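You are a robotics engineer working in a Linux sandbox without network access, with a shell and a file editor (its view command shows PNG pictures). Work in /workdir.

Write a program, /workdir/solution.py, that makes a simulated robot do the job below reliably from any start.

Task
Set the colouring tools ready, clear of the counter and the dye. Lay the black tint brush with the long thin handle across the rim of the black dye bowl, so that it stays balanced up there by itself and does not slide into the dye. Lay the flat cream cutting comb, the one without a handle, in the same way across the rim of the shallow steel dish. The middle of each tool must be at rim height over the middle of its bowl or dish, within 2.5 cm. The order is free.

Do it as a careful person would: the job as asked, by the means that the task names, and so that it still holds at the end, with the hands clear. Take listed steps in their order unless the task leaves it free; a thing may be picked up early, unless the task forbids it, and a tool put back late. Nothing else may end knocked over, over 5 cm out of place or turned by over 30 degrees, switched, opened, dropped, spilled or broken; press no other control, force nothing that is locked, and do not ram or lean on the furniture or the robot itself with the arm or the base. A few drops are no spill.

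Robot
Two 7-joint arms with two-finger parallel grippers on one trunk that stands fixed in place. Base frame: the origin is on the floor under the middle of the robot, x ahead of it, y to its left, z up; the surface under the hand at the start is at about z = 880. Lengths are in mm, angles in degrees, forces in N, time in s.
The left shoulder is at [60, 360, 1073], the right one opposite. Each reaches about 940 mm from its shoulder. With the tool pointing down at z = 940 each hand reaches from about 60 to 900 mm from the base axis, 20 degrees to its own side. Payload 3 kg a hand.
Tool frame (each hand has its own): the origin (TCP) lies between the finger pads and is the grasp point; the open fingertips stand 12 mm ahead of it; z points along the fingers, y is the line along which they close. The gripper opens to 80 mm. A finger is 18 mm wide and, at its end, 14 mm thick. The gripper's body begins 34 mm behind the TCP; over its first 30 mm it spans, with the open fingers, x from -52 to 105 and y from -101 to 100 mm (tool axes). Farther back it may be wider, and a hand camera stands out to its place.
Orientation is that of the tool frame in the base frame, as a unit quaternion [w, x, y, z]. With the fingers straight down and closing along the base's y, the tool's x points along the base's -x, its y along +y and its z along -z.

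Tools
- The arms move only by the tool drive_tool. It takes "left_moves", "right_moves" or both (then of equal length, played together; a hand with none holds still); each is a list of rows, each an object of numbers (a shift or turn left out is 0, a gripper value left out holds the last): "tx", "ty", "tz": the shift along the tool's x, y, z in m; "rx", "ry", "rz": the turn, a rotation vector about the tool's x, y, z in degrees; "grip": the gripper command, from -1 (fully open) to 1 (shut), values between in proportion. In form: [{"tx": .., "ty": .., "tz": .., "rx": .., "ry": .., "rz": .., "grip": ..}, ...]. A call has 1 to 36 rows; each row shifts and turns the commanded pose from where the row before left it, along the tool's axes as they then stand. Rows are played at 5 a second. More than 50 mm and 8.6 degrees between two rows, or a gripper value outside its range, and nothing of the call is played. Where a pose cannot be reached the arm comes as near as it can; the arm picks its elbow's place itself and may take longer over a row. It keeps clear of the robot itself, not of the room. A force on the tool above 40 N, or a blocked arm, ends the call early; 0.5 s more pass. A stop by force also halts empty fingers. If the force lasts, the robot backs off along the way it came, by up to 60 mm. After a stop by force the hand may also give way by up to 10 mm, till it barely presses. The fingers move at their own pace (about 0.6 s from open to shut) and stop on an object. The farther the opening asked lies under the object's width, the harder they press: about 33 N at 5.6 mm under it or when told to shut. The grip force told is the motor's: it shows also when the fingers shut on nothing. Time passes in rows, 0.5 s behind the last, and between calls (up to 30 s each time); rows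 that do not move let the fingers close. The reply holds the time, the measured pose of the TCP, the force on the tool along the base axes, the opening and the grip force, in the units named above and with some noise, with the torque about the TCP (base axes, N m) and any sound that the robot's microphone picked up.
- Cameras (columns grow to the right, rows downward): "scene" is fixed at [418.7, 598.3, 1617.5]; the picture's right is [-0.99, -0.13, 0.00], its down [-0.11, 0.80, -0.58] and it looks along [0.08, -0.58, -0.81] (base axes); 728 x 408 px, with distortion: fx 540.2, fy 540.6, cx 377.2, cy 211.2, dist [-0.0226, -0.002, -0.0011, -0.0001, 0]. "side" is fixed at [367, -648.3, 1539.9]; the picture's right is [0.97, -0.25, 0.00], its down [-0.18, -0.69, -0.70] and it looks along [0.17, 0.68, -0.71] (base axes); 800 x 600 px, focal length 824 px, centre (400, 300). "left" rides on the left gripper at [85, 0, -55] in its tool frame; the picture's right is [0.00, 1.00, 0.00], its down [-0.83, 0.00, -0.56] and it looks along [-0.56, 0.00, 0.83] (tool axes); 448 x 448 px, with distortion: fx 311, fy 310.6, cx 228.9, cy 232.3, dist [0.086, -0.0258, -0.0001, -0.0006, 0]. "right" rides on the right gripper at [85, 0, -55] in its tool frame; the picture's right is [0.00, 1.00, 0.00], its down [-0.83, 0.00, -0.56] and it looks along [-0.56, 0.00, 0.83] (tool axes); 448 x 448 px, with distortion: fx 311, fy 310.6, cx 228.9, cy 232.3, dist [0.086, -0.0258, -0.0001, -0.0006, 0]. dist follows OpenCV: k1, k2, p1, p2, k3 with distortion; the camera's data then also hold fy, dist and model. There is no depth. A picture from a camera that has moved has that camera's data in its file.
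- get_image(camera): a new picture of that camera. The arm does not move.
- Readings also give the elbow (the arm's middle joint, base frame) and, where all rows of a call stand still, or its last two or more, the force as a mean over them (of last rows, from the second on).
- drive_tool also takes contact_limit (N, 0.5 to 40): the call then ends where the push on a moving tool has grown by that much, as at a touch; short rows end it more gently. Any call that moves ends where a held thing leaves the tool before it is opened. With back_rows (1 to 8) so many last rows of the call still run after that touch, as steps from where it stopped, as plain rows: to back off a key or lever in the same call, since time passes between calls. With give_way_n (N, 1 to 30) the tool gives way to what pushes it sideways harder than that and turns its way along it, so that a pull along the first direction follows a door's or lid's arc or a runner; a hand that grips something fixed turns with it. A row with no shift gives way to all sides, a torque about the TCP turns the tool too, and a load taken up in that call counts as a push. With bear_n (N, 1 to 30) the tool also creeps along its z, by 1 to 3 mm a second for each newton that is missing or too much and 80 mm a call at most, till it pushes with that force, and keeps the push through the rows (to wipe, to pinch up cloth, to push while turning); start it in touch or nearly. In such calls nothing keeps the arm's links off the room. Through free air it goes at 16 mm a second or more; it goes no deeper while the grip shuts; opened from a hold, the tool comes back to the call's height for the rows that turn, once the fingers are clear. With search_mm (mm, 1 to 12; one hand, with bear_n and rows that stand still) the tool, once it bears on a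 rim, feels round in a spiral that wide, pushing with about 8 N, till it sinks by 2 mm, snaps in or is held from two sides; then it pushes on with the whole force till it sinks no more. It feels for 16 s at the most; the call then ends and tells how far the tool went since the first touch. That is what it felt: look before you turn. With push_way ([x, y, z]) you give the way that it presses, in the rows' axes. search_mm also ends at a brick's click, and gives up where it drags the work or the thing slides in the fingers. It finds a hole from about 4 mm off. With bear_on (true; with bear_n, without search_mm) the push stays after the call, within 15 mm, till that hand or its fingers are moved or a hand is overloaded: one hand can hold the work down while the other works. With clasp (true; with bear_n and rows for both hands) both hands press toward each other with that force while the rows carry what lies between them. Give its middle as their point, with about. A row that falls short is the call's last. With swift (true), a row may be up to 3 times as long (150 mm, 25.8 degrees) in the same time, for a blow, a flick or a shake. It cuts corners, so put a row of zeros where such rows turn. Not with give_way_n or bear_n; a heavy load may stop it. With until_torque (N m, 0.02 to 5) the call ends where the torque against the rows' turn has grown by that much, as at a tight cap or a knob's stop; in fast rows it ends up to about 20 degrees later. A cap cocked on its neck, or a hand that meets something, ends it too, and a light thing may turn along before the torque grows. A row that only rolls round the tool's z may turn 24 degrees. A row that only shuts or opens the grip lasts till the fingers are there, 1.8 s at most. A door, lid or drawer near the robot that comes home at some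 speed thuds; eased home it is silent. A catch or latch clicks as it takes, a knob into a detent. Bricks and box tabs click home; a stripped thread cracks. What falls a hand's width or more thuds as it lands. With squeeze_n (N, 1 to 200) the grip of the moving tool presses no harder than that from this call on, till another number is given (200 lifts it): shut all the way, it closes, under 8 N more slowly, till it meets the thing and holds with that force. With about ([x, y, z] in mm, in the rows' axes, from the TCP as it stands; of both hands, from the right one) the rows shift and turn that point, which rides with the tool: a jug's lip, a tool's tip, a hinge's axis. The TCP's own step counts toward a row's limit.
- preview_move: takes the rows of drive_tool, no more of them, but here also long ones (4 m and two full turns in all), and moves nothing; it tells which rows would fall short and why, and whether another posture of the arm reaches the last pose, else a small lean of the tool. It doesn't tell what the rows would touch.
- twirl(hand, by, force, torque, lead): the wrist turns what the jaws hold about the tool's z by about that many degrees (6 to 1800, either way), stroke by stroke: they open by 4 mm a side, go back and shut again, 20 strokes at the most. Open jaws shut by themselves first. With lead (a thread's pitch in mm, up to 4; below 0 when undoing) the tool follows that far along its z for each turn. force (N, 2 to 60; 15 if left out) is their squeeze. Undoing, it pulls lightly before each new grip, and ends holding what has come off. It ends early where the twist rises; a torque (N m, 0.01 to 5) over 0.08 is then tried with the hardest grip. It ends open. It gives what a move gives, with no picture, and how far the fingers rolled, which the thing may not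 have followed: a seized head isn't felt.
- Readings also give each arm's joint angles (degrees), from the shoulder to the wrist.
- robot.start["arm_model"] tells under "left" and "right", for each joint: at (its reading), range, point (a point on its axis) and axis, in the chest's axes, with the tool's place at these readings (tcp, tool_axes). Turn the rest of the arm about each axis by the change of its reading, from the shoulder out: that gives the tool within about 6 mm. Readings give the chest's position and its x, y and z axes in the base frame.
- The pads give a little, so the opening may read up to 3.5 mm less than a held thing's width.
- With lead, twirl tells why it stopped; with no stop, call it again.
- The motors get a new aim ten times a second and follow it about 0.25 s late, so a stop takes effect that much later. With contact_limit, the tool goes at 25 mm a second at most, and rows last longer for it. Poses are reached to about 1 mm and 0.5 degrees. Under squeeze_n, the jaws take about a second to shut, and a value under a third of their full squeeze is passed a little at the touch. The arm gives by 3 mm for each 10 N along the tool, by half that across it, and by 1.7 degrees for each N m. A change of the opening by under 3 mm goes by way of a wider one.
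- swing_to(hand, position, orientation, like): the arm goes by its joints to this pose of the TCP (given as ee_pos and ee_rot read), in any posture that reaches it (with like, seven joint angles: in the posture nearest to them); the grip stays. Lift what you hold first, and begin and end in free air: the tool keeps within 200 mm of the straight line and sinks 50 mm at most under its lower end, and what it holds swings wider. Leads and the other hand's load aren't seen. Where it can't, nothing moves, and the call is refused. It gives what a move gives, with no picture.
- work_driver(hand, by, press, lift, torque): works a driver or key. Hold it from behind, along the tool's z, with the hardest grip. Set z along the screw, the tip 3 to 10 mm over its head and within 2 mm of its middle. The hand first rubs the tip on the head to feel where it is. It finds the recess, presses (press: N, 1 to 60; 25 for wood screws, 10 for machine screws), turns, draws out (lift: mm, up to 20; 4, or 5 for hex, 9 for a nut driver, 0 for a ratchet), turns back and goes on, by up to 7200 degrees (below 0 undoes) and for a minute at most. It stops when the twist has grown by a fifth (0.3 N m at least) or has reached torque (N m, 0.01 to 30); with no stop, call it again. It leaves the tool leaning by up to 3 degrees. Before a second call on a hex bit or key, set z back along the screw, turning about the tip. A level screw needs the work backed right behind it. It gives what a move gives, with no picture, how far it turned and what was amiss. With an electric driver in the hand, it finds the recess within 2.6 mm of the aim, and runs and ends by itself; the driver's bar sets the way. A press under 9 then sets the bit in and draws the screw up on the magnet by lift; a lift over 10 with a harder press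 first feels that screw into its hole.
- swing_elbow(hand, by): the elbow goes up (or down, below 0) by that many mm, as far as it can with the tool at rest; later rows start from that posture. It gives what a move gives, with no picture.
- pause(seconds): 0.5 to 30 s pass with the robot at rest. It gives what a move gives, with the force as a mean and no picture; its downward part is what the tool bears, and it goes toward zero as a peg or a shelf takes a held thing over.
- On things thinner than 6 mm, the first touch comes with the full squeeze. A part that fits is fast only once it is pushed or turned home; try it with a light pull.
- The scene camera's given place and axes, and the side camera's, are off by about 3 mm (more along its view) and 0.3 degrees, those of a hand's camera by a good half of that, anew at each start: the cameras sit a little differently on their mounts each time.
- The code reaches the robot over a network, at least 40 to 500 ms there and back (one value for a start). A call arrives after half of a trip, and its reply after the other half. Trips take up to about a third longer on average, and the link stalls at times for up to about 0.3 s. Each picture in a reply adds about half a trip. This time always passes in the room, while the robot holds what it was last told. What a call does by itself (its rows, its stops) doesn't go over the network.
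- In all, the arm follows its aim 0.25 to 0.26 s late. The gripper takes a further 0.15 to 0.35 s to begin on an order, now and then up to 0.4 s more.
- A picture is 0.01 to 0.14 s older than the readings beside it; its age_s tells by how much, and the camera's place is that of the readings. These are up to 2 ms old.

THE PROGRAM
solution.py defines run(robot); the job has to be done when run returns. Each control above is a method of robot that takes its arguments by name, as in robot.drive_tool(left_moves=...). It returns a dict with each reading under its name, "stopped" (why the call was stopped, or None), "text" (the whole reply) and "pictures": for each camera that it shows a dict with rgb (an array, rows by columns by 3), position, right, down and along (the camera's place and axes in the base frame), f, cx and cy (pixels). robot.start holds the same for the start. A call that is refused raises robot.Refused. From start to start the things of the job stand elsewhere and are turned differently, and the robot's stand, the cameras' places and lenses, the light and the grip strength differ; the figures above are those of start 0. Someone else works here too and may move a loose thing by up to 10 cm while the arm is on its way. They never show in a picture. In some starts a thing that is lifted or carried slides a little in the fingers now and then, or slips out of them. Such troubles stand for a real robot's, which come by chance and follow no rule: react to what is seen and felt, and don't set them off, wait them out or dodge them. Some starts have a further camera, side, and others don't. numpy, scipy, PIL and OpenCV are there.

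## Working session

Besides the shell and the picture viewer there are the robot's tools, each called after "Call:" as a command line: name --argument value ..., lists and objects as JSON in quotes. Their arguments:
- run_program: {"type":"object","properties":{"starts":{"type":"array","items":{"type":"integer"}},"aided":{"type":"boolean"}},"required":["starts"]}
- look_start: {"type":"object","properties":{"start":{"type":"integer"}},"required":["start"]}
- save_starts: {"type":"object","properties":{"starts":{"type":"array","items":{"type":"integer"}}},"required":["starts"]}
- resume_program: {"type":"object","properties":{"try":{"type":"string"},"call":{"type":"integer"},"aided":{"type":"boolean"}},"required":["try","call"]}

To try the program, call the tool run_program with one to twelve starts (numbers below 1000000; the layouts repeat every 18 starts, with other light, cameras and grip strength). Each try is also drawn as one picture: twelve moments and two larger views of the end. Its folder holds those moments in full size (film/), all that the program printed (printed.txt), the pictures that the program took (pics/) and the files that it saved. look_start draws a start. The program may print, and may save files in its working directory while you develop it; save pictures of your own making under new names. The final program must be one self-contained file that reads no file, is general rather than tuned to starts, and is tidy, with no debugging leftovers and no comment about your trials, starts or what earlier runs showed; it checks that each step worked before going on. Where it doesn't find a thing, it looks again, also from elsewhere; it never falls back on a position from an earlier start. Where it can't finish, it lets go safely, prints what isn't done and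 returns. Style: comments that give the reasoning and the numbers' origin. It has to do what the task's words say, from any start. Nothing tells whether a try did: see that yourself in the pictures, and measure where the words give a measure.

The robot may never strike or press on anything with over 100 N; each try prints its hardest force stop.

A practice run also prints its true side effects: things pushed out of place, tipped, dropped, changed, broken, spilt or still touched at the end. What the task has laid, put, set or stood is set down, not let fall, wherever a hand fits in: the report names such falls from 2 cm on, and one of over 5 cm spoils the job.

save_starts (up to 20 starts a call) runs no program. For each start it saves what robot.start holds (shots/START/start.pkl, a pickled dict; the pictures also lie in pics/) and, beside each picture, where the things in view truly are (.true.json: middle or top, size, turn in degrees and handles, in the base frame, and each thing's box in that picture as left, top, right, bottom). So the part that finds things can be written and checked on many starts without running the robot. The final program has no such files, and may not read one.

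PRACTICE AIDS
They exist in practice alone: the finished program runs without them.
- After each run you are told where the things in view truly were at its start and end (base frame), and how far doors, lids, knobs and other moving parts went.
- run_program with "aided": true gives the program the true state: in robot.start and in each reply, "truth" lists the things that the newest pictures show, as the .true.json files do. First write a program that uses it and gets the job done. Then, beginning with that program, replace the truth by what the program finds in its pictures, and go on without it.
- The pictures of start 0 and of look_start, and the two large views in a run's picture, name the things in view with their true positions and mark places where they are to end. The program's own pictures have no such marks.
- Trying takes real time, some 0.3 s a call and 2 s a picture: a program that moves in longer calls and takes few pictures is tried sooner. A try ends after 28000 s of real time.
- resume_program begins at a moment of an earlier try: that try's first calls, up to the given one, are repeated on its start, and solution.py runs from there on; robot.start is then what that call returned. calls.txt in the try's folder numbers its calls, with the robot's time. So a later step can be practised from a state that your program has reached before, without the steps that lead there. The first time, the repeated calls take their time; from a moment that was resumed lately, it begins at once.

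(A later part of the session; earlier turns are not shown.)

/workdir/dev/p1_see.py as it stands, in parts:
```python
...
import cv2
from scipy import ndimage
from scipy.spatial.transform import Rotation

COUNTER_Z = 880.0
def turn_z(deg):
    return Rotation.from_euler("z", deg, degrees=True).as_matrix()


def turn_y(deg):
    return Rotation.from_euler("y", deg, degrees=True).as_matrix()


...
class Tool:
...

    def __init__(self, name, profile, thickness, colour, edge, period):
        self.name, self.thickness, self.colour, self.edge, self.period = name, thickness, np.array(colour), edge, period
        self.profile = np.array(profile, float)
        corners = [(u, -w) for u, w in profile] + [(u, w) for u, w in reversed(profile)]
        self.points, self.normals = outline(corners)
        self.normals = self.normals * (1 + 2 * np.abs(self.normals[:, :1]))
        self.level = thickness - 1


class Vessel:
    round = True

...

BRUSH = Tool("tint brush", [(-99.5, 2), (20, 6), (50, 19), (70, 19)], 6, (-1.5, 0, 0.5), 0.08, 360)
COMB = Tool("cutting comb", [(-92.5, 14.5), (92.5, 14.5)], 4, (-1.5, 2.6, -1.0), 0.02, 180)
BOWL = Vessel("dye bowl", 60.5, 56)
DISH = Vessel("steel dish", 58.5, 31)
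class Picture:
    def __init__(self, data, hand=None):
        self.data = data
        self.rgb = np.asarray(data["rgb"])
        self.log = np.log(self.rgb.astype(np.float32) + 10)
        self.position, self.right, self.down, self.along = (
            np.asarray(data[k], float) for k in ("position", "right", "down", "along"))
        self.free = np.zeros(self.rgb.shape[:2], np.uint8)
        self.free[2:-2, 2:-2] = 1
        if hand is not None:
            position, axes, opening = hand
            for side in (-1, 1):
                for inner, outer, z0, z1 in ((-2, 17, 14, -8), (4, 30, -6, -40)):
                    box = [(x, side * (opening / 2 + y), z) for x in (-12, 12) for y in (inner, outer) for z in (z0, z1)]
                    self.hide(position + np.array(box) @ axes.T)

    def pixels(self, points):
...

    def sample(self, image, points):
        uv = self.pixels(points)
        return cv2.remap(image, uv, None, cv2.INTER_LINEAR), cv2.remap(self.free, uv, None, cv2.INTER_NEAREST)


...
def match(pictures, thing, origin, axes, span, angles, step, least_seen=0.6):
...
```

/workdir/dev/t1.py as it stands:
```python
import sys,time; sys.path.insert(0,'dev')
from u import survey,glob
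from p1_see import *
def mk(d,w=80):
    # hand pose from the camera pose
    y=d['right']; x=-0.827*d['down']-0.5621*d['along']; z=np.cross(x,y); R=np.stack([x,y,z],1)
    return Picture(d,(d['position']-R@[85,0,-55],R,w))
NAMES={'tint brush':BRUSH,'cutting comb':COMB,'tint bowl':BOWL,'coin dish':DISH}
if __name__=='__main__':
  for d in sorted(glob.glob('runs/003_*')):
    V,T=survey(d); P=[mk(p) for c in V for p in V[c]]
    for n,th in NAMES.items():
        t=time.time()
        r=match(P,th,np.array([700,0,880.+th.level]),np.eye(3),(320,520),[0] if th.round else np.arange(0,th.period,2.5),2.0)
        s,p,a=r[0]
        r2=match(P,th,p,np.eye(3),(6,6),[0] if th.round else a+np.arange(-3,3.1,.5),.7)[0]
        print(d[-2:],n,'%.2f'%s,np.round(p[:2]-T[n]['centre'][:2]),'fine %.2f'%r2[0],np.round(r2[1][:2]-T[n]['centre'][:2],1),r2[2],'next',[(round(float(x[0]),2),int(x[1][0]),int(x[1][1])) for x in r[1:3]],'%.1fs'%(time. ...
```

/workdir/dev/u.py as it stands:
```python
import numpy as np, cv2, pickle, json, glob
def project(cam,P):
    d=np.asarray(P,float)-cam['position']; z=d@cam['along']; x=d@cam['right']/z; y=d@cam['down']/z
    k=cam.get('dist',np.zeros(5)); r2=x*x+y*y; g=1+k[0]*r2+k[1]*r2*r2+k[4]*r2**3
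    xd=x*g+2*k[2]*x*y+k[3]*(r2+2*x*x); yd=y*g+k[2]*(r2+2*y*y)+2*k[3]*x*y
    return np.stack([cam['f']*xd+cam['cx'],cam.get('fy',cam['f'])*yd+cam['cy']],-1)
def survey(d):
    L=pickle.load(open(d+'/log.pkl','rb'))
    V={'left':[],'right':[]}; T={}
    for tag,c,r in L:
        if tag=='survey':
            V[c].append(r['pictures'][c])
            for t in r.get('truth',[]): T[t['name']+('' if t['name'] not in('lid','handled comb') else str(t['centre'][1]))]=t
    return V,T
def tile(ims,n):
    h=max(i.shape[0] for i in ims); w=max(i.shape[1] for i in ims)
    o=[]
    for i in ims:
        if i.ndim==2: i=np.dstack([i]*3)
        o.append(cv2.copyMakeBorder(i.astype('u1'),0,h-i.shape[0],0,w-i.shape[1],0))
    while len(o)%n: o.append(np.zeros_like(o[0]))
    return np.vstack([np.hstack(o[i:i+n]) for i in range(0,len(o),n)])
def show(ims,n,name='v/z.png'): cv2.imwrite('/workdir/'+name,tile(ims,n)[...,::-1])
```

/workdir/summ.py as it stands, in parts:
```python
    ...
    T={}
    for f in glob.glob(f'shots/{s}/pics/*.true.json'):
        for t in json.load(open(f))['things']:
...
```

```bash
cd /workdir
cat > dev/p2_room.py <<'E'


class Place:
    """Where a thing is: the middle of its underside (tools) or rim (vessels), and its heading."""

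    def __init__(self, thing, position, heading=0.0, score=1.0):
        self.thing, self.position, self.heading, self.score = thing, np.array(position, float), heading, score

    def distance(self, points):
        """How far the points are from the thing, taken as a rounded prism down to the counter."""
        d = points - self.position.astype(np.float32)
        if self.thing.round:
            aside, above = np.hypot(d[..., 0], d[..., 1]) - self.thing.radius - 2, d[..., 2]
        else:
            u, v, above = np.moveaxis(d @ turn_z(self.heading).astype(np.float32), -1, 0)
            aside = np.hypot(np.maximum(np.abs(u) - self.thing.length / 2, 0), np.maximum(np.abs(v) - self.thing.width / 2, 0))
            above = above - self.thing.thickness - 2
        return np.hypot(np.maximum(aside, 0), np.maximum(above, 0))

    def hull(self, margin):
        if self.thing.round:
            ring = self.thing.points[::15] * (1 + margin / self.thing.radius)
            top = self.position[2]
        else:
            half = np.array([self.thing.length, self.thing.width]) / 2 + margin
            ring = half * [(1, 1), (1, -1), (-1, -1), (-1, 1)] @ turn_z(self.heading)[:2, :2].T
            top = self.position[2] + self.thing.thickness
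        return np.array([[*(self.position[:2] + p), z] for p in ring for z in (COUNTER_Z, top)])


def stereo_points(a, b):
    """The points that two pictures of one hand camera, side by side, both show."""
    if (b.position - a.position) @ a.right < 0:
        a, b = b, a
    base = np.linalg.norm(b.position - a.position)
    across = (b.position - a.position) / base
    along = a.along - across * (a.along @ across)
    along /= np.linalg.norm(along)
    rows, columns = a.free.shape
    f, most = a.data["f"], 128
    u, v = np.meshgrid(np.arange(-most, columns) - columns / 2, np.arange(rows) - rows / 2)
    rays = u[..., None] / f * across + v[..., None] / f * np.cross(along, across) + along
    (rgb_a, free_a), (rgb_b, free_b) = (p.sample(p.rgb, p.position + 100 * rays) for p in (a, b))
    matcher = cv2.StereoSGBM_create(0, most, 5, P1=600, P2=2400, disp12MaxDiff=1, uniquenessRatio=10,
                                    speckleWindowSize=100, speckleRange=1, mode=cv2.STEREO_SGBM_MODE_HH)
    shift = matcher.compute(rgb_a, rgb_b) / 16.0
    partner = np.clip(np.round(np.arange(columns + most) - shift).astype(int), 0, columns + most - 1)
    good = (shift > 10) & (free_a > 0) & (np.take_along_axis(free_b, partner, 1) > 0)
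    rays, shift = rays[good], shift[good]
    excess = shift - f * base * rays[:, 2] / (COUNTER_Z - a.position[2])
    if np.any(np.abs(excess) < 3):
        shift = shift - np.median(excess[np.abs(excess) < 3])
    return a.position + rays * (f * base / shift)[:, None]


class Room:
    CELL = 4.0
    CORNER = np.array([300.0, -680.0, COUNTER_Z])
    SHAPE = (200, 340, 32)

    def __init__(self, pairs):
        self.clouds = [(a, b, stereo_points(a, b)) for a, b in pairs]
        self.places = {}
        votes = sum(np.isfinite(self.tops(cloud[np.abs(cloud[:, 2] - COUNTER_Z) < 5])) for _, _, cloud in self.clouds)
        level = ndimage.binary_opening(votes >= 2, iterations=3)
        counter = np.zeros(self.SHAPE[:2], np.uint8)
        if level.any():
            cv2.fillConvexPoly(counter, cv2.convexHull(cv2.findNonZero(level.astype(np.uint8))), 1)
        self.inland = ndimage.distance_transform_edt(counter) * self.CELL
        self.map_clutter()

    def cells(self, points):
        size = points.shape[-1]
        index = np.floor((points - self.CORNER[:size].astype(np.float32)) / self.CELL).astype(np.int32)
        return tuple(np.clip(index[..., k], 0, self.SHAPE[k] - 1) for k in range(size))

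    def tops(self, cloud):
        top = np.full(self.SHAPE[:2], -np.inf)
        np.maximum.at(top, self.cells(cloud[:, :2]), cloud[:, 2] - COUNTER_Z)
        return ndimage.maximum_filter(top, 3)

    def map_clutter(self):
        tops = []
        for a, b, cloud in self.clouds:
            keep = np.ones(len(cloud), bool)
            for picture in (a, b):
                keep &= ~picture.covers([place.hull(10) for place in self.places.values()], cloud)
            tops.append(self.tops(cloud[keep]))
        self.height = np.sort(tops, axis=0)[-2]
        tall = ndimage.binary_opening(self.height > 60)
        tall = ndimage.maximum_filter1d(np.maximum.accumulate(tall, axis=0), 1, axis=1)
        tall = ndimage.minimum_filter1d(ndimage.maximum_filter1d(tall, 15, axis=1), 15, axis=1)
        self.top = np.where(tall, np.inf, np.where(ndimage.binary_opening(self.height > 8), self.height + 8, -np.inf))
        solid = self.top[..., None] > np.arange(self.SHAPE[2]) * self.CELL
        self.gap = (ndimage.distance_transform_edt(~solid) * self.CELL).astype(np.float32)

    def clearance(self, points, ignore=()):
        gap = self.gap[self.cells(points)]
        for thing, place in self.places.items():
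            if thing not in ignore:
                gap = np.minimum(gap, place.distance(points))
        return gap
E
python3 - <<'E'
s=open('/workdir/dev/p1_see.py').read()
s=s.replace('''    def __init__(self, name, profile, thickness, colour, edge, period):
        self.name, self.thickness, self.colour, self.edge, self.period = name, thickness, np.array(colour), edge, period
''','''    def __init__(self, name, length, profile, thickness, grips, colour, edge, period):
        self.name, self.thickness, self.colour, self.edge, self.period = name, thickness, np.array(colour), edge, period
        self.length, self.width, self.grips = length, 2 * max(w for _, w in profile), grips
''')
s=s.replace('''        self.level = thickness - 1
''','''        self.level = thickness - 1

    def width_at(self, u):
        return 2 * np.interp(u, *self.profile.T)
''')
s=s.replace('''Tool("tint brush", [(-99.5, 2), (20, 6), (50, 19), (70, 19)], 6, ''','''Tool("tint brush", 199, [(-99.5, 2), (20, 6), (50, 19), (70, 19)], 6, {60: 0.0, 5: 0.5, -15: 1.0, -35: 2.0}, ''')
s=s.replace('''Tool("cutting comb", [(-92.5, 14.5), (92.5, 14.5)], 4, ''','''Tool("cutting comb", 185, [(-92.5, 14.5), (92.5, 14.5)], 4, {u: (u / 70) ** 2 for u in range(-75, 76, 15)}, ''')
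s=s.replace('''    def sample(self''','''    def covers(self, hulls, points):
        mask = np.zeros_like(self.free)
        for hull in hulls:
            cv2.fillConvexPoly(mask, cv2.convexHull(np.round(self.pixels(hull)).astype(np.int32)), 1)
        u, v = np.round(self.pixels(points)).astype(int).T
        return mask[np.clip(v, 0, mask.shape[0] - 1), np.clip(u, 0, mask.shape[1] - 1)] > 0

    def sample(self''')
s=s.replace("from scipy import ndimage\n","from scipy import ndimage, sparse\nfrom scipy.sparse.csgraph import dijkstra\n")
open('/workdir/dev/p1_see.py','w').write(s)
E
cat > dev/p3_plan.py <<'E'


def hand_axes(yaw, tilt):
    return turn_z(yaw) @ np.diag([-1.0, 1.0, -1.0]) @ turn_y(tilt)


def box_points(x, y, z, spacing=17):
    ticks = [np.linspace(lo, hi, int(np.ceil((hi - lo) / spacing)) + 1) for lo, hi in (x, y, z)]
    grid = np.stack(np.meshgrid(*ticks, indexing="ij"), -1)
    inner = np.zeros(grid.shape[:3], bool)
    inner[1:-1, 1:-1, 1:] = True
    return grid[~inner]


def hand_points(opening):
    tip, root = opening / 2 + 15, opening / 2 + 27
    boxes = [((-10, 10), (-tip, tip), (11, 12)), ((-11, 11), (-root, root), (-20, -19)),
             ((-19, 19), (-102, 102), (-108, -34)), ((-32, 32), (-45, 45), (-50, -49)),
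             ((-52, -32), (-17, 17), (-82, -46)), ((73, 107), (-14, 14), (-85, -52)),
             ((-75, -30), (30, 75), (-150, -113))]
    points = [box_points(*box, spacing=25 if box[2][0] < -100 else 17) for box in boxes]
    points.append(box_points((-19, 19), (-102, 102), (-35, -34), 13))
    a = np.radians(np.arange(0, 360, 30))
    points += [np.stack([46 * np.cos(a), 46 * np.sin(a), 0 * a + z], 1) for z in (-110, -200, -285)]
    return np.vstack(points)


class Carrier:
    """A hand and what it holds, as one rigid body that moves level: a state is (x, y, z, yaw) of its origin."""

    def __init__(self, arm, tilt, opening, tcp=(0, 0, 0), load=None):
        self.arm, self.tilt, self.tcp = arm, tilt, np.array(tcp, float)
        self.axes = hand_axes(0, tilt)
        self.points = self.tcp + hand_points(opening) @ self.axes.T
        if load is not None:
            self.points = np.vstack([self.points, load])

    def carried(self, states, points):
        states, points = np.asarray(states, np.float32), np.asarray(points, np.float32)
        c, s = np.cos(np.radians(states[:, 3:])), np.sin(np.radians(states[:, 3:]))
        x, y, z = points.T
        return np.stack([c * x - s * y, s * x + c * y, 0 * c + z], -1) + states[:, None, :3]

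    def pose(self, state):
        return np.r_[self.carried([state], [self.tcp])[0, 0], state[3], self.tilt]

    def wrist(self, states):
        tcp, back = np.moveaxis(self.carried(states, [self.tcp, self.tcp - 207 * self.axes[:, 2]]), 1, 0)
        axis, out = (tcp - back) / 207, back - self.arm.shoulder
        out = out - axis * np.sum(out * axis, 1, keepdims=True)
        return back - 88 * out / np.linalg.norm(out, axis=1, keepdims=True)

    def strain(self, states):
        reach = self.wrist(states) - self.arm.shoulder
        stretch = np.linalg.norm(reach, axis=1)
        roll = self.arm.side * (np.asarray(states)[:, 3] - np.degrees(np.arctan2(reach[:, 1], reach[:, 0])))
        spare = np.minimum(roll + 209, 119 - roll)
        cost = (np.maximum(stretch - 670, 0) / 25) ** 2 + (np.maximum(25 - spare, 0) / 15) ** 2
        return np.where((stretch < 708) & (stretch > 300) & (spare > 6), cost, np.inf)

    def clearance(self, room, states, ignore):
        wrist = self.wrist(states)
        forearm = wrist[:, None] + (self.arm.shoulder - wrist)[:, None] * np.array([0, 0.15, 0.3])[:, None]
        return np.minimum(room.clearance(self.carried(states, self.points), ignore).min(1),
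                          room.gap[room.cells(forearm)].min(1) - 85)

    def cost(self, room, states, ignore=()):
        states = np.asarray(states, float)
        cost = self.strain(states)
        for chunk in np.array_split(np.flatnonzero(np.isfinite(cost)), len(states) // 1000 + 1):
            if len(chunk):
                gap = self.clearance(room, states[chunk], ignore)
                cost[chunk] += np.where(gap > 5, (np.maximum(35 - gap, 0) / 12) ** 2, np.inf)
        return cost


class Grip:
    """A way to hold a tool: where along it, which way round, and how the hand leans."""

    def __init__(self, arm, tool, site, flip, tilt):
        self.arm, self.tool, self.site, self.flip, self.tilt = arm, tool, site, flip, tilt
        self.width = tool.width_at(site)
        self.opening = self.width + 24
        lean = np.radians(tilt)
        self.tcp = turn_z(flip) @ [site, 0, 0] + [12 * np.sin(lean), 0, 12 * np.cos(lean) + 9 * abs(np.sin(lean))]

    def carrier(self, loaded):
        load = box_points((-self.tool.length / 2, self.tool.length / 2), (-self.tool.width / 2, self.tool.width / 2), (0, 1))
        return Carrier(self.arm, self.tilt, self.opening, self.tcp, load if loaded else None)

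    def states_at(self, place):
        return np.array([[*place.position, (place.heading + self.flip) % 360 + k] for k in (-360, 0)])

    def best_pick(self, room, place):
        states = self.states_at(place)
        costs = self.carrier(False).cost(room, states, (self.tool,))
        return costs.min(), states[costs.argmin()]

    def best_lay(self, room, spots, ignore, yaw_now):
        states = np.array([[*spot, yaw] for spot in spots for yaw in range(-250, 251, 5)], float)
        carrier = self.carrier(True)
        costs = carrier.strain(states + [0, 0, RETREAT, 0]) + np.abs(states[:, 3] - yaw_now) / 200
        near = np.isfinite(costs)
        costs[near] += carrier.cost(room, states[near], ignore)
        return costs.min(), states[costs.argmin()]


RETREAT = 50


def plan_grips(room, arms, tool, spots, ignore):
    plans = []
    for arm in arms:
        for site, awkward in tool.grips.items():
            for flip in (0, 180):
                for tilt in (-20, -10, 0, 10, 20):
                    grip = Grip(arm, tool, site, flip, tilt)
                    cost, pick = grip.best_pick(room, room.places[tool])
                    if np.isfinite(cost):
                        lay_cost, lay = grip.best_lay(room, spots, ignore, pick[3])
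                        plans.append((cost + lay_cost + awkward + (tilt / 14) ** 2, grip, pick, lay))
    return sorted((plan for plan in plans if np.isfinite(plan[0])), key=lambda plan: plan[0])


def plan_path(room, carrier, start, goal, ignore=(), over_counter=False):
    """States from start to goal at the goal's height that keep clear of everything, or None."""
    start, goal = np.r_[start[:2], goal[2], start[3]], np.array(goal, float)

    def costs(states):
        cost = carrier.cost(room, states, ignore)
        if over_counter:
            cost += (np.maximum(60 - room.inland[room.cells(states[:, :2])], 0) / 15) ** 2
        return cost

    def length(step):
        return np.linalg.norm(step * [1, 1, 1, 1.5], axis=-1)

    def leg_cost(a, b):
        count = int(length(b - a) / 8) + 1
        return length(b - a) * (1 + costs(a + np.outer((np.arange(count) + 1) / count, b - a)).mean())

    if leg_cost(start, goal) <= length(goal - start) * (1.2 + costs(np.array([start, goal])).max()) < np.inf:
        return [start, goal]
    ticks = []
    for k, step, room_around in ((0, 20, 160), (1, 20, 100), (3, 15, 45)):
        low, high = sorted((start[k], goal[k]))
        ticks.append(np.unique(np.r_[low - np.arange(0, room_around + 1, step), high + np.arange(0, room_around + 1, step),
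                                     np.linspace(low, high, int((high - low) / step) + 2)]))
    x, y, yaw = np.meshgrid(*ticks, indexing="ij")
    states = np.stack([x, y, 0 * x + goal[2], yaw], -1).reshape(-1, 4)
    cost = costs(states)
    first, last = (np.argmin(length(states - end)) for end in (start, goal))
    cost[first] = min(cost[first], 10)
    index = np.arange(len(states)).reshape(x.shape)
    padded = np.pad(index, 1, constant_values=-1)
    a = np.tile(index.ravel(), 27)
    b = np.concatenate([padded[i:i + x.shape[0], j:j + x.shape[1], k:k + x.shape[2]].ravel() for i, j, k in np.ndindex(3, 3, 3)])
    keep = (b > a) & np.isfinite(cost[a] + cost[b])
    a, b = a[keep], b[keep]
    graph = sparse.csr_matrix((length(states[a] - states[b]) * (1 + (cost[a] + cost[b]) / 2) + 1e-6, (a, b)), (len(states),) * 2)
    total, previous = dijkstra(graph, directed=False, indices=last, return_predecessors=True)
    if not np.isfinite(total[first]):
        return None
    nodes = [first]
    while nodes[-1] != last:
        nodes.append(previous[nodes[-1]])
    path, at = [start], 0
    while at < len(nodes) - 1:
        at = next((k for k in range(len(nodes) - 1, at + 1, -1)
                   if leg_cost(states[nodes[at]], states[nodes[k]]) <= 1.03 * (total[nodes[at]] - total[nodes[k]])), at + 1)
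        path.append(states[nodes[at]])
    return path
E
cat > dev/t2.py <<'E'
import sys,time; sys.path.insert(0,'dev')
from u import survey,glob,show,json
exec(''.join(open(f'dev/{f}.py').read() for f in('p1_see','p2_room','p3_plan')))
def mk(d,w=80):
    y=d['right']; x=-0.827*d['down']-0.5621*d['along']; z=np.cross(x,y); R=np.stack([x,y,z],1)
    return Picture(d,(d['position']-R@[85,0,-55],R,w))
NAMES={'tint brush':BRUSH,'cutting comb':COMB,'tint bowl':BOWL,'coin dish':DISH}
class A:
    def __init__(s,side): s.side=side; s.shoulder=np.array([60,360.*side,1073]); s.name='left' if side>0 else 'right'
arms=[A(1),A(-1)]
def draw(room):
    z=cv2.applyColorMap(np.clip(room.top*3,0,255).astype('u1'),cv2.COLORMAP_TURBO)[...,::-1].copy(); z[room.top<0]=255; z[(room.top<0)&(room.inland>0)]=220
    z=cv2.resize(z,None,fx=2,fy=2,interpolation=cv2.INTER_NEAREST)
    for p in room.places.values(): cv2.polylines(z,[cv2.convexHull(((p.hull(0)[:,:2]-room.CORNER[:2])/2)[:,::-1].astype('i4'))],True,(0,0,0))
    return z
def dots(z,room,P,c):
    for p in ((P.reshape(-1,3)[:,:2]-room.CORNER[:2])/2).astype(int):
        if 0<=p[0]<z.shape[0] and 0<=p[1]<z.shape[1]: z[p[0],p[1]]=c
if __name__=='__main__':
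  out=[]
  # rooms by stand shift
  rooms={}
  for d in sorted(glob.glob('runs/003_*')):
    V,T=survey(d); P={c:[mk(p) for p in V[c]] for c in V}
    t=time.time(); room=Room([p for c in P for p in zip(P[c],P[c][1:])])
    for n,th in NAMES.items(): room.places[th]=Place(th,[*T[n]['centre'][:2],880+(th.height if th.round else 0)],T[n]['yaw'])
    room.map_clutter(); rooms[d[-2:]]=(room,np.array(T['tint bowl']['centre'][:2]))
  print('room',time.time()-t)
  for s in [int(a) for a in sys.argv[1:]]:
    T={t['name']:t for f in glob.glob(f'shots/{s}/pics/*.true.json') for t in json.load(open(f))['things']}
    room,b0=rooms['20']; sh=np.array(T['tint bowl']['centre'][:2])-b0
    room.CORNER=Room.CORNER+[*sh,0]
    for n,th in NAMES.items(): room.places[th]=Place(th,[*T[n]['centre'][:2],880+(th.height if th.round else 0)],T[n]['yaw'])
    z=draw(room)
    for tool,ves in((COMB,DISH),(BRUSH,BOWL)):
        t=time.time(); pl=plan_grips(room,arms,tool,[room.places[ves].position],(tool,ves)); t1=time.time()
        if not pl: print(s,tool.name,'NONE'); continue
        c,g,pick,lay=pl[0]; car=g.carrier(True)
        path=plan_path(room,car,pick,lay+[0,0,20,0],(tool,ves),True)
        print(s,tool.name,len(pl),'cost %.1f'%c,g.arm.name,g.site,g.flip,g.tilt,'yaw',pick[3],lay[3],'clr %.0f %.0f'%(g.carrier(False).clearance(room,pick[None],(tool,))[0],car.clearance(room,lay[None],(tool,ves))[0]),'stretch %.0f'%np.linalg.norm(car.wrist(lay[None])-g.arm.shoulder),None if path is None else len(path),'%.1f %.1f s'%(t1-t,time.time()-t1))
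        dots(z,room,car.carried([pick],car.points),(0,0,255)); dots(z,room,car.carried([lay],car.points),(0,150,0))
        if path:
            for a,b in zip(path,path[1:]): dots(z,room,np.linspace(a,b,80)[:,:3],(255,0,255))
            for a in path[1:-1]: dots(z,room,car.carried([a],car.points),(255,120,255))
        room.places[tool]=Place(tool,lay[:3],lay[3]-g.flip)
    cv2.putText(z,str(s),(5,25),0,.8,(0,0,0),2); out.append(z[:,40:-40])
  show(out[:9],3)
E
python3 dev/t2.py 13 16 17 3 10 7 2 0 15 1 4 5 6 8 9 11 12 14
```

```text
room 3.466466188430786
13 cutting comb 7 cost 6.5 left -75 180 10 yaw 102.0 -95.0 clr 22 20 stretch 671 12 0.3 0.5 s
13 tint brush 10 cost 0.4 right 60 180 0 yaw 90.0 30.0 clr 31 35 stretch 496 2 0.2 0.0 s
16 cutting comb 2 cost 10.0 left -75 180 10 yaw 102.0 -195.0 clr 24 8 stretch 638 9 0.3 0.5 s
16 tint brush 10 cost 0.4 right 60 180 0 yaw 90.0 30.0 clr 31 35 stretch 593 2 0.1 0.0 s
17 cutting comb 9 cost 10.5 left -75 0 -10 yaw -78.0 0.0 clr 12 12 stretch 686 4 0.3 0.4 s
17 tint brush 10 cost 0.4 right 60 180 0 yaw 90.0 30.0 clr 31 35 stretch 602 2 0.2 0.0 s
3 cutting comb 5 cost 8.1 left -75 180 10 yaw 102.0 -160.0 clr 20 13 stretch 611 11 0.2 0.9 s
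3 tint brush 13 cost 0.4 right 60 180 0 yaw 90.0 30.0 clr 31 35 stretch 521 2 0.2 0.0 s
10 cutting comb 99 cost 4.0 right 0 180 0 yaw 102.0 30.0 clr 36 12 stretch 649 2 0.8 0.0 s
10 tint brush 10 cost 0.4 right 60 180 0 yaw 90.0 30.0 clr 31 35 stretch 554 2 0.2 0.0 s
7 cutting comb 1 cost 12.7 left -75 180 20 yaw 102.0 -155.0 clr 9 13 stretch 640 7 0.3 0.7 s
7 tint brush 10 cost 0.4 right 60 180 0 yaw 90.0 30.0 clr 31 35 stretch 568 2 0.2 0.0 s
2 cutting comb 18 cost 7.7 left -75 180 10 yaw 102.0 -160.0 clr 26 12 stretch 641 8 0.4 0.9 s
2 tint brush 10 cost 0.4 right 60 180 0 yaw 90.0 30.0 clr 31 35 stretch 506 2 0.2 0.0 s
0 cutting comb 114 cost 5.3 left -30 0 0 yaw -78.0 -5.0 clr 38 9 stretch 615 4 0.9 0.4 s
0 tint brush 10 cost 0.4 right 60 180 0 yaw 90.0 30.0 clr 31 35 stretch 506 2 0.2 0.0 s
15 cutting comb 18 cost 4.1 left -60 180 0 yaw 102.0 -100.0 clr 27 22 stretch 631 7 0.3 0.4 s
15 tint brush 10 cost 0.4 right 60 180 0 yaw 90.0 30.0 clr 31 35 stretch 554 2 0.1 0.0 s
1 cutting comb 46 cost 6.6 left -75 0 -10 yaw -78.0 15.0 clr 23 13 stretch 667 8 0.4 0.5 s
1 tint brush 10 cost 0.4 right 60 180 0 yaw 90.0 30.0 clr 31 35 stretch 554 2 0.2 0.0 s
4 cutting comb 68 cost 5.0 left -60 0 -10 yaw -78.0 15.0 clr 39 13 stretch 670 4 0.6 0.5 s
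4 tint brush 10 cost 0.4 right 60 180 0 yaw 90.0 30.0 clr 31 35 stretch 554 2 0.2 0.0 s
5 cutting comb 39 cost 5.9 left 75 0 10 yaw -78.0 -175.0 clr 36 12 stretch 672 8 0.5 0.5 s
5 tint brush 10 cost 0.4 right 60 180 0 yaw 90.0 30.0 clr 31 35 stretch 602 2 0.1 0.0 s
6 cutting comb 105 cost 5.1 left 0 0 0 yaw -78.0 -80.0 clr 51 8 stretch 646 4 0.5 0.2 s
6 tint brush 10 cost 0.4 right 60 180 0 yaw 90.0 30.0 clr 31 35 stretch 568 2 0.1 0.0 s
8 cutting comb 37 cost 3.3 left -60 180 0 yaw 102.0 -95.0 clr 31 25 stretch 665 7 0.3 0.4 s
8 tint brush 10 cost 0.4 right 60 180 0 yaw 90.0 30.0 clr 31 35 stretch 554 2 0.1 0.0 s
9 cutting comb 39 cost 6.6 left -30 180 0 yaw 102.0 -50.0 clr 29 8 stretch 663 5 0.3 0.4 s
9 tint brush 10 cost 0.4 right 60 180 0 yaw 90.0 30.0 clr 31 35 stretch 568 2 0.1 0.0 s
11 cutting comb 55 cost 5.7 right 15 180 -10 yaw 102.0 15.0 clr 32 13 stretch 678 7 0.3 0.3 s
11 tint brush 10 cost 0.4 right 60 180 0 yaw 90.0 30.0 clr 31 35 stretch 554 2 0.1 0.0 s
12 cutting comb 57 cost 6.4 left -75 0 0 yaw -78.0 -30.0 clr 26 10 stretch 627 5 0.4 0.2 s
12 tint brush 10 cost 0.4 right 60 180 0 yaw 90.0 30.0 clr 31 35 stretch 544 2 0.1 0.0 s
14 cutting comb 91 cost 5.3 left -30 0 0 yaw -78.0 -80.0 clr 40 8 stretch 665 7 0.4 0.2 s
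14 tint brush 10 cost 0.4 right 60 180 0 yaw 90.0 30.0 clr 31 35 stretch 615 2 0.1 0.0 s
```

View /workdir/v/z.png

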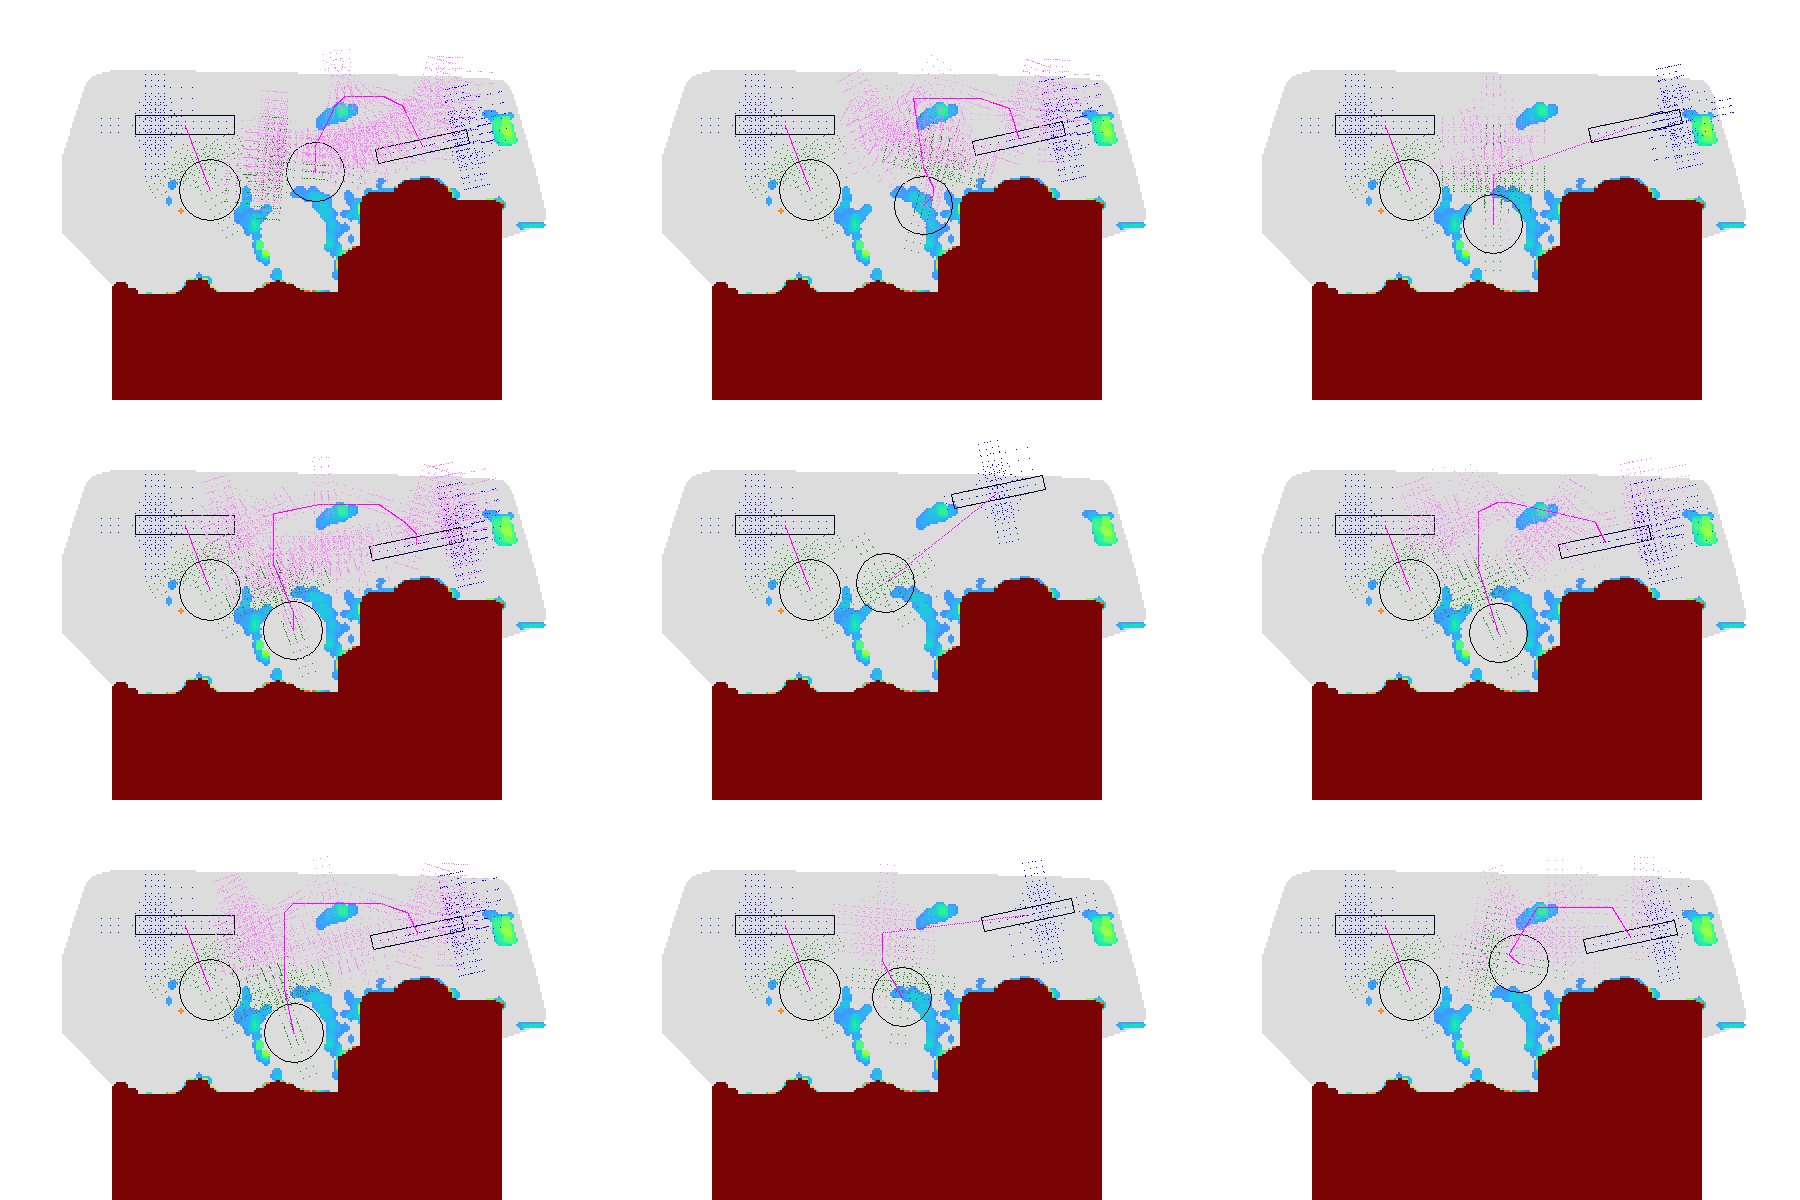

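```bash
cd /workdir
python3 - <<'E'
s=open('/workdir/dev/p2_room.py').read()
s=s.replace("return np.hypot(np.maximum(aside, 0), np.maximum(above, 0))","return np.hypot(np.maximum(aside, 0), UPWARD * np.maximum(above, 0))")
s=s.replace("class Place:","UPWARD = 2.5\n\n\nclass Place:")
s=s.replace("(ndimage.distance_transform_edt(~solid) * self.CELL)","(ndimage.distance_transform_edt(~solid, (1, 1, UPWARD)) * self.CELL)")
s=s.replace('''            tops.append(self.tops(cloud[keep]))''','''            for place in self.places.values():
                if place.thing.round:
                    keep &= place.distance(cloud) > 35 * (cloud[:, 2] < place.position[2] + 10) - 1
            tops.append(self.tops(cloud[keep]))''')
s=s.replace("tall = ndimage.maximum_filter1d(np.maximum.accumulate(tall, axis=0), 1, axis=1)","tall = np.maximum.accumulate(tall, axis=0)")
open('/workdir/dev/p2_room.py','w').write(s)
E
cat > dev/p4_do.py <<'E'


class Setback(Exception):
    """A step did not work; the job goes on from a fresh look."""


class Arm:
    def __init__(self, robot, name):
        self.robot, self.name, self.side = robot, name, 1 if name == "left" else -1
        self.shoulder = np.add(robot.start["chest position"], robot.start["arm_model"][name]["point"][0])
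        self.aim = np.zeros(5)
        self.read(robot.start)
        self.aim = self.pose()

    def read(self, reply):
        w, x, y, z = reply[self.name + "_ee_rot"]
        self.position = np.array(reply[self.name + "_ee_pos"], float)
        self.axes = Rotation.from_quat([x, y, z, w]).as_matrix()
        self.opening = reply[self.name + "_grip_width"]

    def pose(self):
        yaw = np.degrees(np.arctan2(-self.axes[0, 1], self.axes[1, 1]))
        yaw += 360 * np.round((self.aim[3] - yaw) / 360)
        return np.r_[self.position, yaw, np.degrees(np.arcsin(self.axes[2, 0]))]

    def rows_to(self, poses, step):
        rows = []
        for pose in poses:
            pose = np.array(pose, float)
            change = pose - self.aim
            count = int(max(np.linalg.norm(change[:3]) / step, np.linalg.norm(change[3:]) / 6)) + 1
            for _ in range(count):
                axes = hand_axes(*self.aim[3:])
                self.aim = self.aim + change / count
                shift = axes.T @ change[:3] / count / 1000
                turn = Rotation.from_matrix(axes.T @ hand_axes(*self.aim[3:])).as_rotvec(degrees=True)
                rows.append(dict(zip(("tx", "ty", "tz", "rx", "ry", "rz"), map(float, (*shift, *turn)))))
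        return rows

    def play(self, rows, **options):
        for first in range(0, len(rows), 36):
            reply = self.robot.drive_tool(**{self.name + "_moves": rows[first:first + 36]}, **options)
            self.read(reply)
            if reply["stopped"]:
                self.aim = self.pose()
                return reply["stopped"]
        return None

    def move(self, *poses, step=30, opening=None):
        rows = self.rows_to(poses, step)
        if opening is not None:
            rows[0]["grip"] = float(1 - opening / 40)
        for _ in range(3):
            stopped = self.play(rows)
            if stopped:
                raise Setback(f"the {self.name} arm was stopped: {stopped}")
            off = Rotation.from_matrix(self.axes.T @ hand_axes(*self.aim[3:])).as_rotvec(degrees=True)
            miss = self.aim[:3] - self.position
            if np.linalg.norm(miss) < 4 and np.linalg.norm(off) < 1.5:
                return
            if np.linalg.norm(miss) > 25 or np.linalg.norm(off) > 8:
                break
            rows = [dict(zip(("tx", "ty", "tz", "rx", "ry", "rz"), map(float, (*self.axes.T @ miss / 1000, *off))))]
        self.aim = self.pose()
        raise Setback(f"the {self.name} arm fell short")

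    def raised(self, by):
        return self.aim + [0, 0, by, 0, 0]

    def set_opening(self, opening):
        self.play([{"grip": float(1 - opening / 40)}, {}])

    def look(self):
        data = self.robot.get_image(camera=self.name)["pictures"][self.name]
        return Picture(data, (self.position, self.axes, self.opening))


JOBS = ((COMB, DISH), (BRUSH, BOWL))
SURVEY_Z = 1210
GLIDE_Z = COUNTER_Z + 130


def locate(pictures, thing, near, span, base_z, heading=None):
    """The best matches for a thing that stands on the height base_z, within span of near."""
    origin = np.r_[near[:2], base_z + thing.level]
    if thing.round:
        angles = [0]
    else:
        angles = np.arange(0, thing.period, 2.5) if heading is None else heading + np.arange(-10, 11, 2.5)
    places = []
    for _, position, angle in match(pictures, thing, origin, np.eye(3), span, angles, 2.0):
        fine = [0] if thing.round else angle + np.arange(-2, 2.1, 0.5)
        score, position, angle = match(pictures, thing, position, np.eye(3), (5, 5), fine, 0.7)[0]
        places.append(Place(thing, np.r_[position[:2], origin[2] if thing.round else base_z], angle, score))
    return sorted(places, key=lambda place: -place.score)


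class Job:
    def __init__(self, robot):
        self.robot = robot
        self.arms = [Arm(robot, "left"), Arm(robot, "right")]
        self.room = None

    def move_both(self, poses):
        rows = [arm.rows_to([pose], 35) for arm, pose in zip(self.arms, poses)]
        count = max(map(len, rows))
        reply = self.robot.drive_tool(**{arm.name + "_moves": r + [{}] * (count - len(r)) for arm, r in zip(self.arms, rows)})
        for arm in self.arms:
            arm.read(reply)
            if reply["stopped"]:
                arm.aim = arm.pose()
        if reply["stopped"]:
            raise Setback(f"the arms were stopped: {reply['stopped']}")

    def survey(self, x=550):
        self.move_both([np.r_[arm.aim[:2], SURVEY_Z, arm.aim[3:]] for arm in self.arms])
        rows = [[], []]
        for k in range(6):
            self.move_both([(x, 380 - 70 * k, SURVEY_Z, 0, 5), (x, -30 - 70 * k, SURVEY_Z, 0, 5)])
            for arm, row in zip(self.arms, rows):
                row.append(arm.look())
        self.move_both([(480, 400 * arm.side, SURVEY_Z, 0, 0) for arm in self.arms])
        pictures = rows[0] + rows[1]
        room = Room([pair for row in rows for pair in zip(row, row[1:])])
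        for thing in (BOWL, DISH, BRUSH, COMB):
            found = locate(pictures, thing, (720, 0), (320, 520), COUNTER_Z)
            found = [p for p in found if room.inland[room.cells(p.position[:2])] > 15]
            if thing.round:
                found = [p for p in found if all(np.linalg.norm((p.position - q.position)[:2]) > 100 for q in room.places.values())]
            else:
                vessel = dict(JOBS)[thing]
                if vessel in room.places:
                    rim = room.places[vessel].position
                    found += locate(pictures, thing, rim, (60, 60), rim[2])[:1]
            found.sort(key=lambda place: -place.score)
            print("survey", thing.name, [(np.round(p.position), p.heading, round(p.score, 2)) for p in found[:3]])
            if found and found[0].score > (0.28 if thing.round else 0.4):
                room.places[thing] = found[0]
        room.map_clutter()
        self.room = room

    def offset(self, tool, vessel):
        return np.linalg.norm(self.room.places[tool].position - self.room.places[vessel].position)

    def glide(self, arm, goal):
        """Bring the empty hand to a pose above the low things, round the tall ones."""
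        low = min(arm.aim[2], goal[2])
        carrier = Carrier(arm, goal[4], arm.opening)
        path = plan_path(self.room, carrier, arm.aim[:4], np.r_[goal[:2], low, goal[3]])
        if path is None:
            raise Setback(f"no clear way for the {arm.name} hand")
        along = np.r_[0, np.cumsum(np.linalg.norm(np.diff(path, axis=0), axis=1) + 1e-6)]
        share = along / along[-1]
        arm.move(*[(s[0], s[1], arm.aim[2] + t * (goal[2] - arm.aim[2]), s[3], goal[4]) for s, t in zip(path[1:], share[1:])])

    def park(self, arm):
        self.glide(arm, (480, 400 * arm.side, SURVEY_Z, 0, 0))

    def pick(self, grip, state):
        arm, tool, room = grip.arm, grip.tool, self.room
        carrier = grip.carrier(False)
        arm.set_opening(grip.opening)
        self.glide(arm, carrier.pose(state + [0, 0, 110, 0]))
        for height in (110, 45, 14):
            arm.move(carrier.pose(state + [0, 0, height, 0]))
            old = room.places[tool]
            new = locate([arm.look()], tool, old.position, (20, 20), old.position[2], old.heading)[0]
            print("look", height, np.round(new.position, 1), new.heading, round(new.score, 2))
            if new.score < 0.4:
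                raise Setback(f"the {tool.name} is no longer where it was")
            room.places[tool] = new
            state = np.r_[new.position, state[3] + new.heading - old.heading]
        arm.move(carrier.pose(state + [0, 0, 7, 0]), step=10)
        stopped = arm.play(arm.rows_to([carrier.pose(state - [0, 0, 6, 0])], 1.5), contact_limit=4)
        print("touch", stopped, arm.position[2] - grip.tcp[2])
        arm.play([{}, {}, {}, {"grip": 1}, {}, {}], bear_n=3, push_way=[float(v) for v in -arm.axes[2]])
        arm.aim = arm.pose()
        print("shut", arm.opening, arm.position[2] - grip.tcp[2])
        grip.tcp[2] = arm.position[2] - state[2]
        if abs(arm.opening - grip.width) > 5:
            raise Setback(f"the fingers did not close on the {tool.name}")
        return state

    def lay(self, grip, state, goal, vessel):
        arm, tool, room = grip.arm, grip.tool, self.room
        carrier = grip.carrier(True)
        above = goal + [0, 0, 20, 0]
        path = plan_path(room, carrier, state, above, (tool, vessel), True)
        arm.move(carrier.pose(state + [0, 0, 15, 0]), step=8)
        arm.look()
        arm.move(*[carrier.pose(s) for s in path], step=20)
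        picture = arm.look()
        new = locate([picture], vessel, goal, (30, 30), COUNTER_Z)[0]
        print("vessel", np.round(new.position, 1), round(new.score, 2), arm.opening)
        arm.move(carrier.pose(goal + [0, 0, 6, 0]), step=8)
        arm.look()
        stopped = arm.play(arm.rows_to([carrier.pose(goal)], 0.6), contact_limit=1.5)
        print("lowered", stopped, arm.position[2] - grip.tcp[2])
        arm.look()
        arm.set_opening(grip.width + 14)
        arm.move(arm.raised(RETREAT), step=12)
        arm.look()
        room.places[tool] = Place(tool, goal[:3], goal[3] - grip.flip)

    def transfer(self, tool, vessel):
        plans = plan_grips(self.room, self.arms, tool, [self.room.places[vessel].position], (tool, vessel))
        if not plans:
            raise Setback(f"no clear grip on the {tool.name}")
        cost, grip, pick, lay = plans[0]
        print("plan", round(cost, 1), grip.arm.name, grip.site, grip.flip, grip.tilt, pick, lay)
        try:
            self.lay(grip, self.pick(grip, pick), lay, vessel)
        except Setback as setback:
            print(setback)
            grip.arm.set_opening(grip.opening)
            grip.arm.move(grip.arm.raised(max(COUNTER_Z + 90 - grip.arm.aim[2], 0)))
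        self.park(grip.arm)

    def run(self):
        for _ in range(5):
            self.survey()
            todo = [job for job in JOBS if all(t in self.room.places for t in job) and self.offset(*job) > 18]
            if not todo:
                return
            self.transfer(*todo[0])


def run(robot):
    Job(robot).run()
E
cat > dev/log.py <<'E'


# ---- development logging ----
import pickle, builtins, traceback, time
_L = []; _T = open("log.txt", "w")
def print(*a):
    _T.write(" ".join(str(x) for x in a).replace("array", "").replace("np.float64", "").replace("np.float32", "") + "\n"); _T.flush()
class _Proxy:
    def __init__(s, r): s.r = r; s.start = r.start; s.Refused = r.Refused; s.n = 0; s.truth = {}; s.t = 0
    def __getattr__(s, name):
        def call(**k):
            rep = getattr(s.r, name)(**k); s.n += 1; s.t = rep.get("time", s.t)
            _L.append((s.n, name, k, dict(rep)))
            if name == "drive_tool":
                h = [h for h in ("left", "right") if h + "_moves" in k]
                if len(h) == 1 or rep["stopped"]:
                    h = h[0]
                    extra = [l for l in rep["text"].split("\n") if not l.startswith(("left", "right", "chest", "time"))]
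                    print(f"   #{s.n} t{s.t} {h} n{len(k[h+'_moves'])}", rep[h + "_ee_pos"], "F", rep[h + "_ft_force"], "w", rep[h + "_grip_width"], rep[h + "_grasp_force"], "q7", rep[h + "_joint angles"][6], rep["stopped"] or "", extra or "")
            for t in rep.get("truth", []):
                if t["name"] in ("lid", "handled comb") or "size" not in t: continue
                v = np.array(t["centre"] + [t["yaw"], t["tilt"]])
                if t["name"] in s.truth and np.abs(s.truth[t["name"]] - v).max() > 2.5: print(f"   TRUTH #{s.n}", t["name"], v)
                elif t["name"] in s.truth: continue
                s.truth[t["name"]] = v
            return rep
        return call
_run = run
def run(robot):
    t = time.time()
    try: _run(_Proxy(robot))
    except Exception: print(traceback.format_exc()); raise
    finally: pickle.dump((dict(robot.start), _L), open("log.pkl", "wb")); print("real time", time.time() - t)
E
cat > dev/build.sh <<'E'
cd /workdir; cat dev/p1_see.py dev/p2_room.py dev/p3_plan.py dev/p4_do.py > solution.py
[ "$1" = dev ] && cat dev/log.py >> solution.py
python3 -m py_compile solution.py
E
sh dev/build.sh dev; python3 dev/t2.py 13 16 17 3 10 7 2 0 | grep comb
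```

```text
13 cutting comb 7 cost 4.9 left -75 180 10 yaw 102.0 -90.0 clr 24 32 stretch 679 6 0.3 0.4 s
16 cutting comb 10 cost 4.8 left -75 180 10 yaw 102.0 -185.0 clr 30 25 stretch 644 9 0.3 0.5 s
17 cutting comb 9 cost 4.8 left -60 0 -10 yaw -78.0 -10.0 clr 28 24 stretch 693 6 0.2 0.3 s
3 cutting comb 5 cost 5.4 left -75 180 10 yaw 102.0 -160.0 clr 20 24 stretch 611 7 0.3 0.8 s
10 cutting comb 100 cost 0.3 right 0 180 0 yaw 102.0 145.0 clr 76 33 stretch 649 2 0.8 0.0 s
7 cutting comb 1 cost 10.0 left -75 180 20 yaw 102.0 -155.0 clr 9 24 stretch 640 10 0.3 0.7 s
2 cutting comb 18 cost 3.8 left -75 0 0 yaw -78.0 30.0 clr 20 28 stretch 675 4 0.3 0.6 s
0 cutting comb 114 cost 0.8 left -15 0 0 yaw -78.0 -50.0 clr 29 28 stretch 628 5 0.7 0.3 s
```

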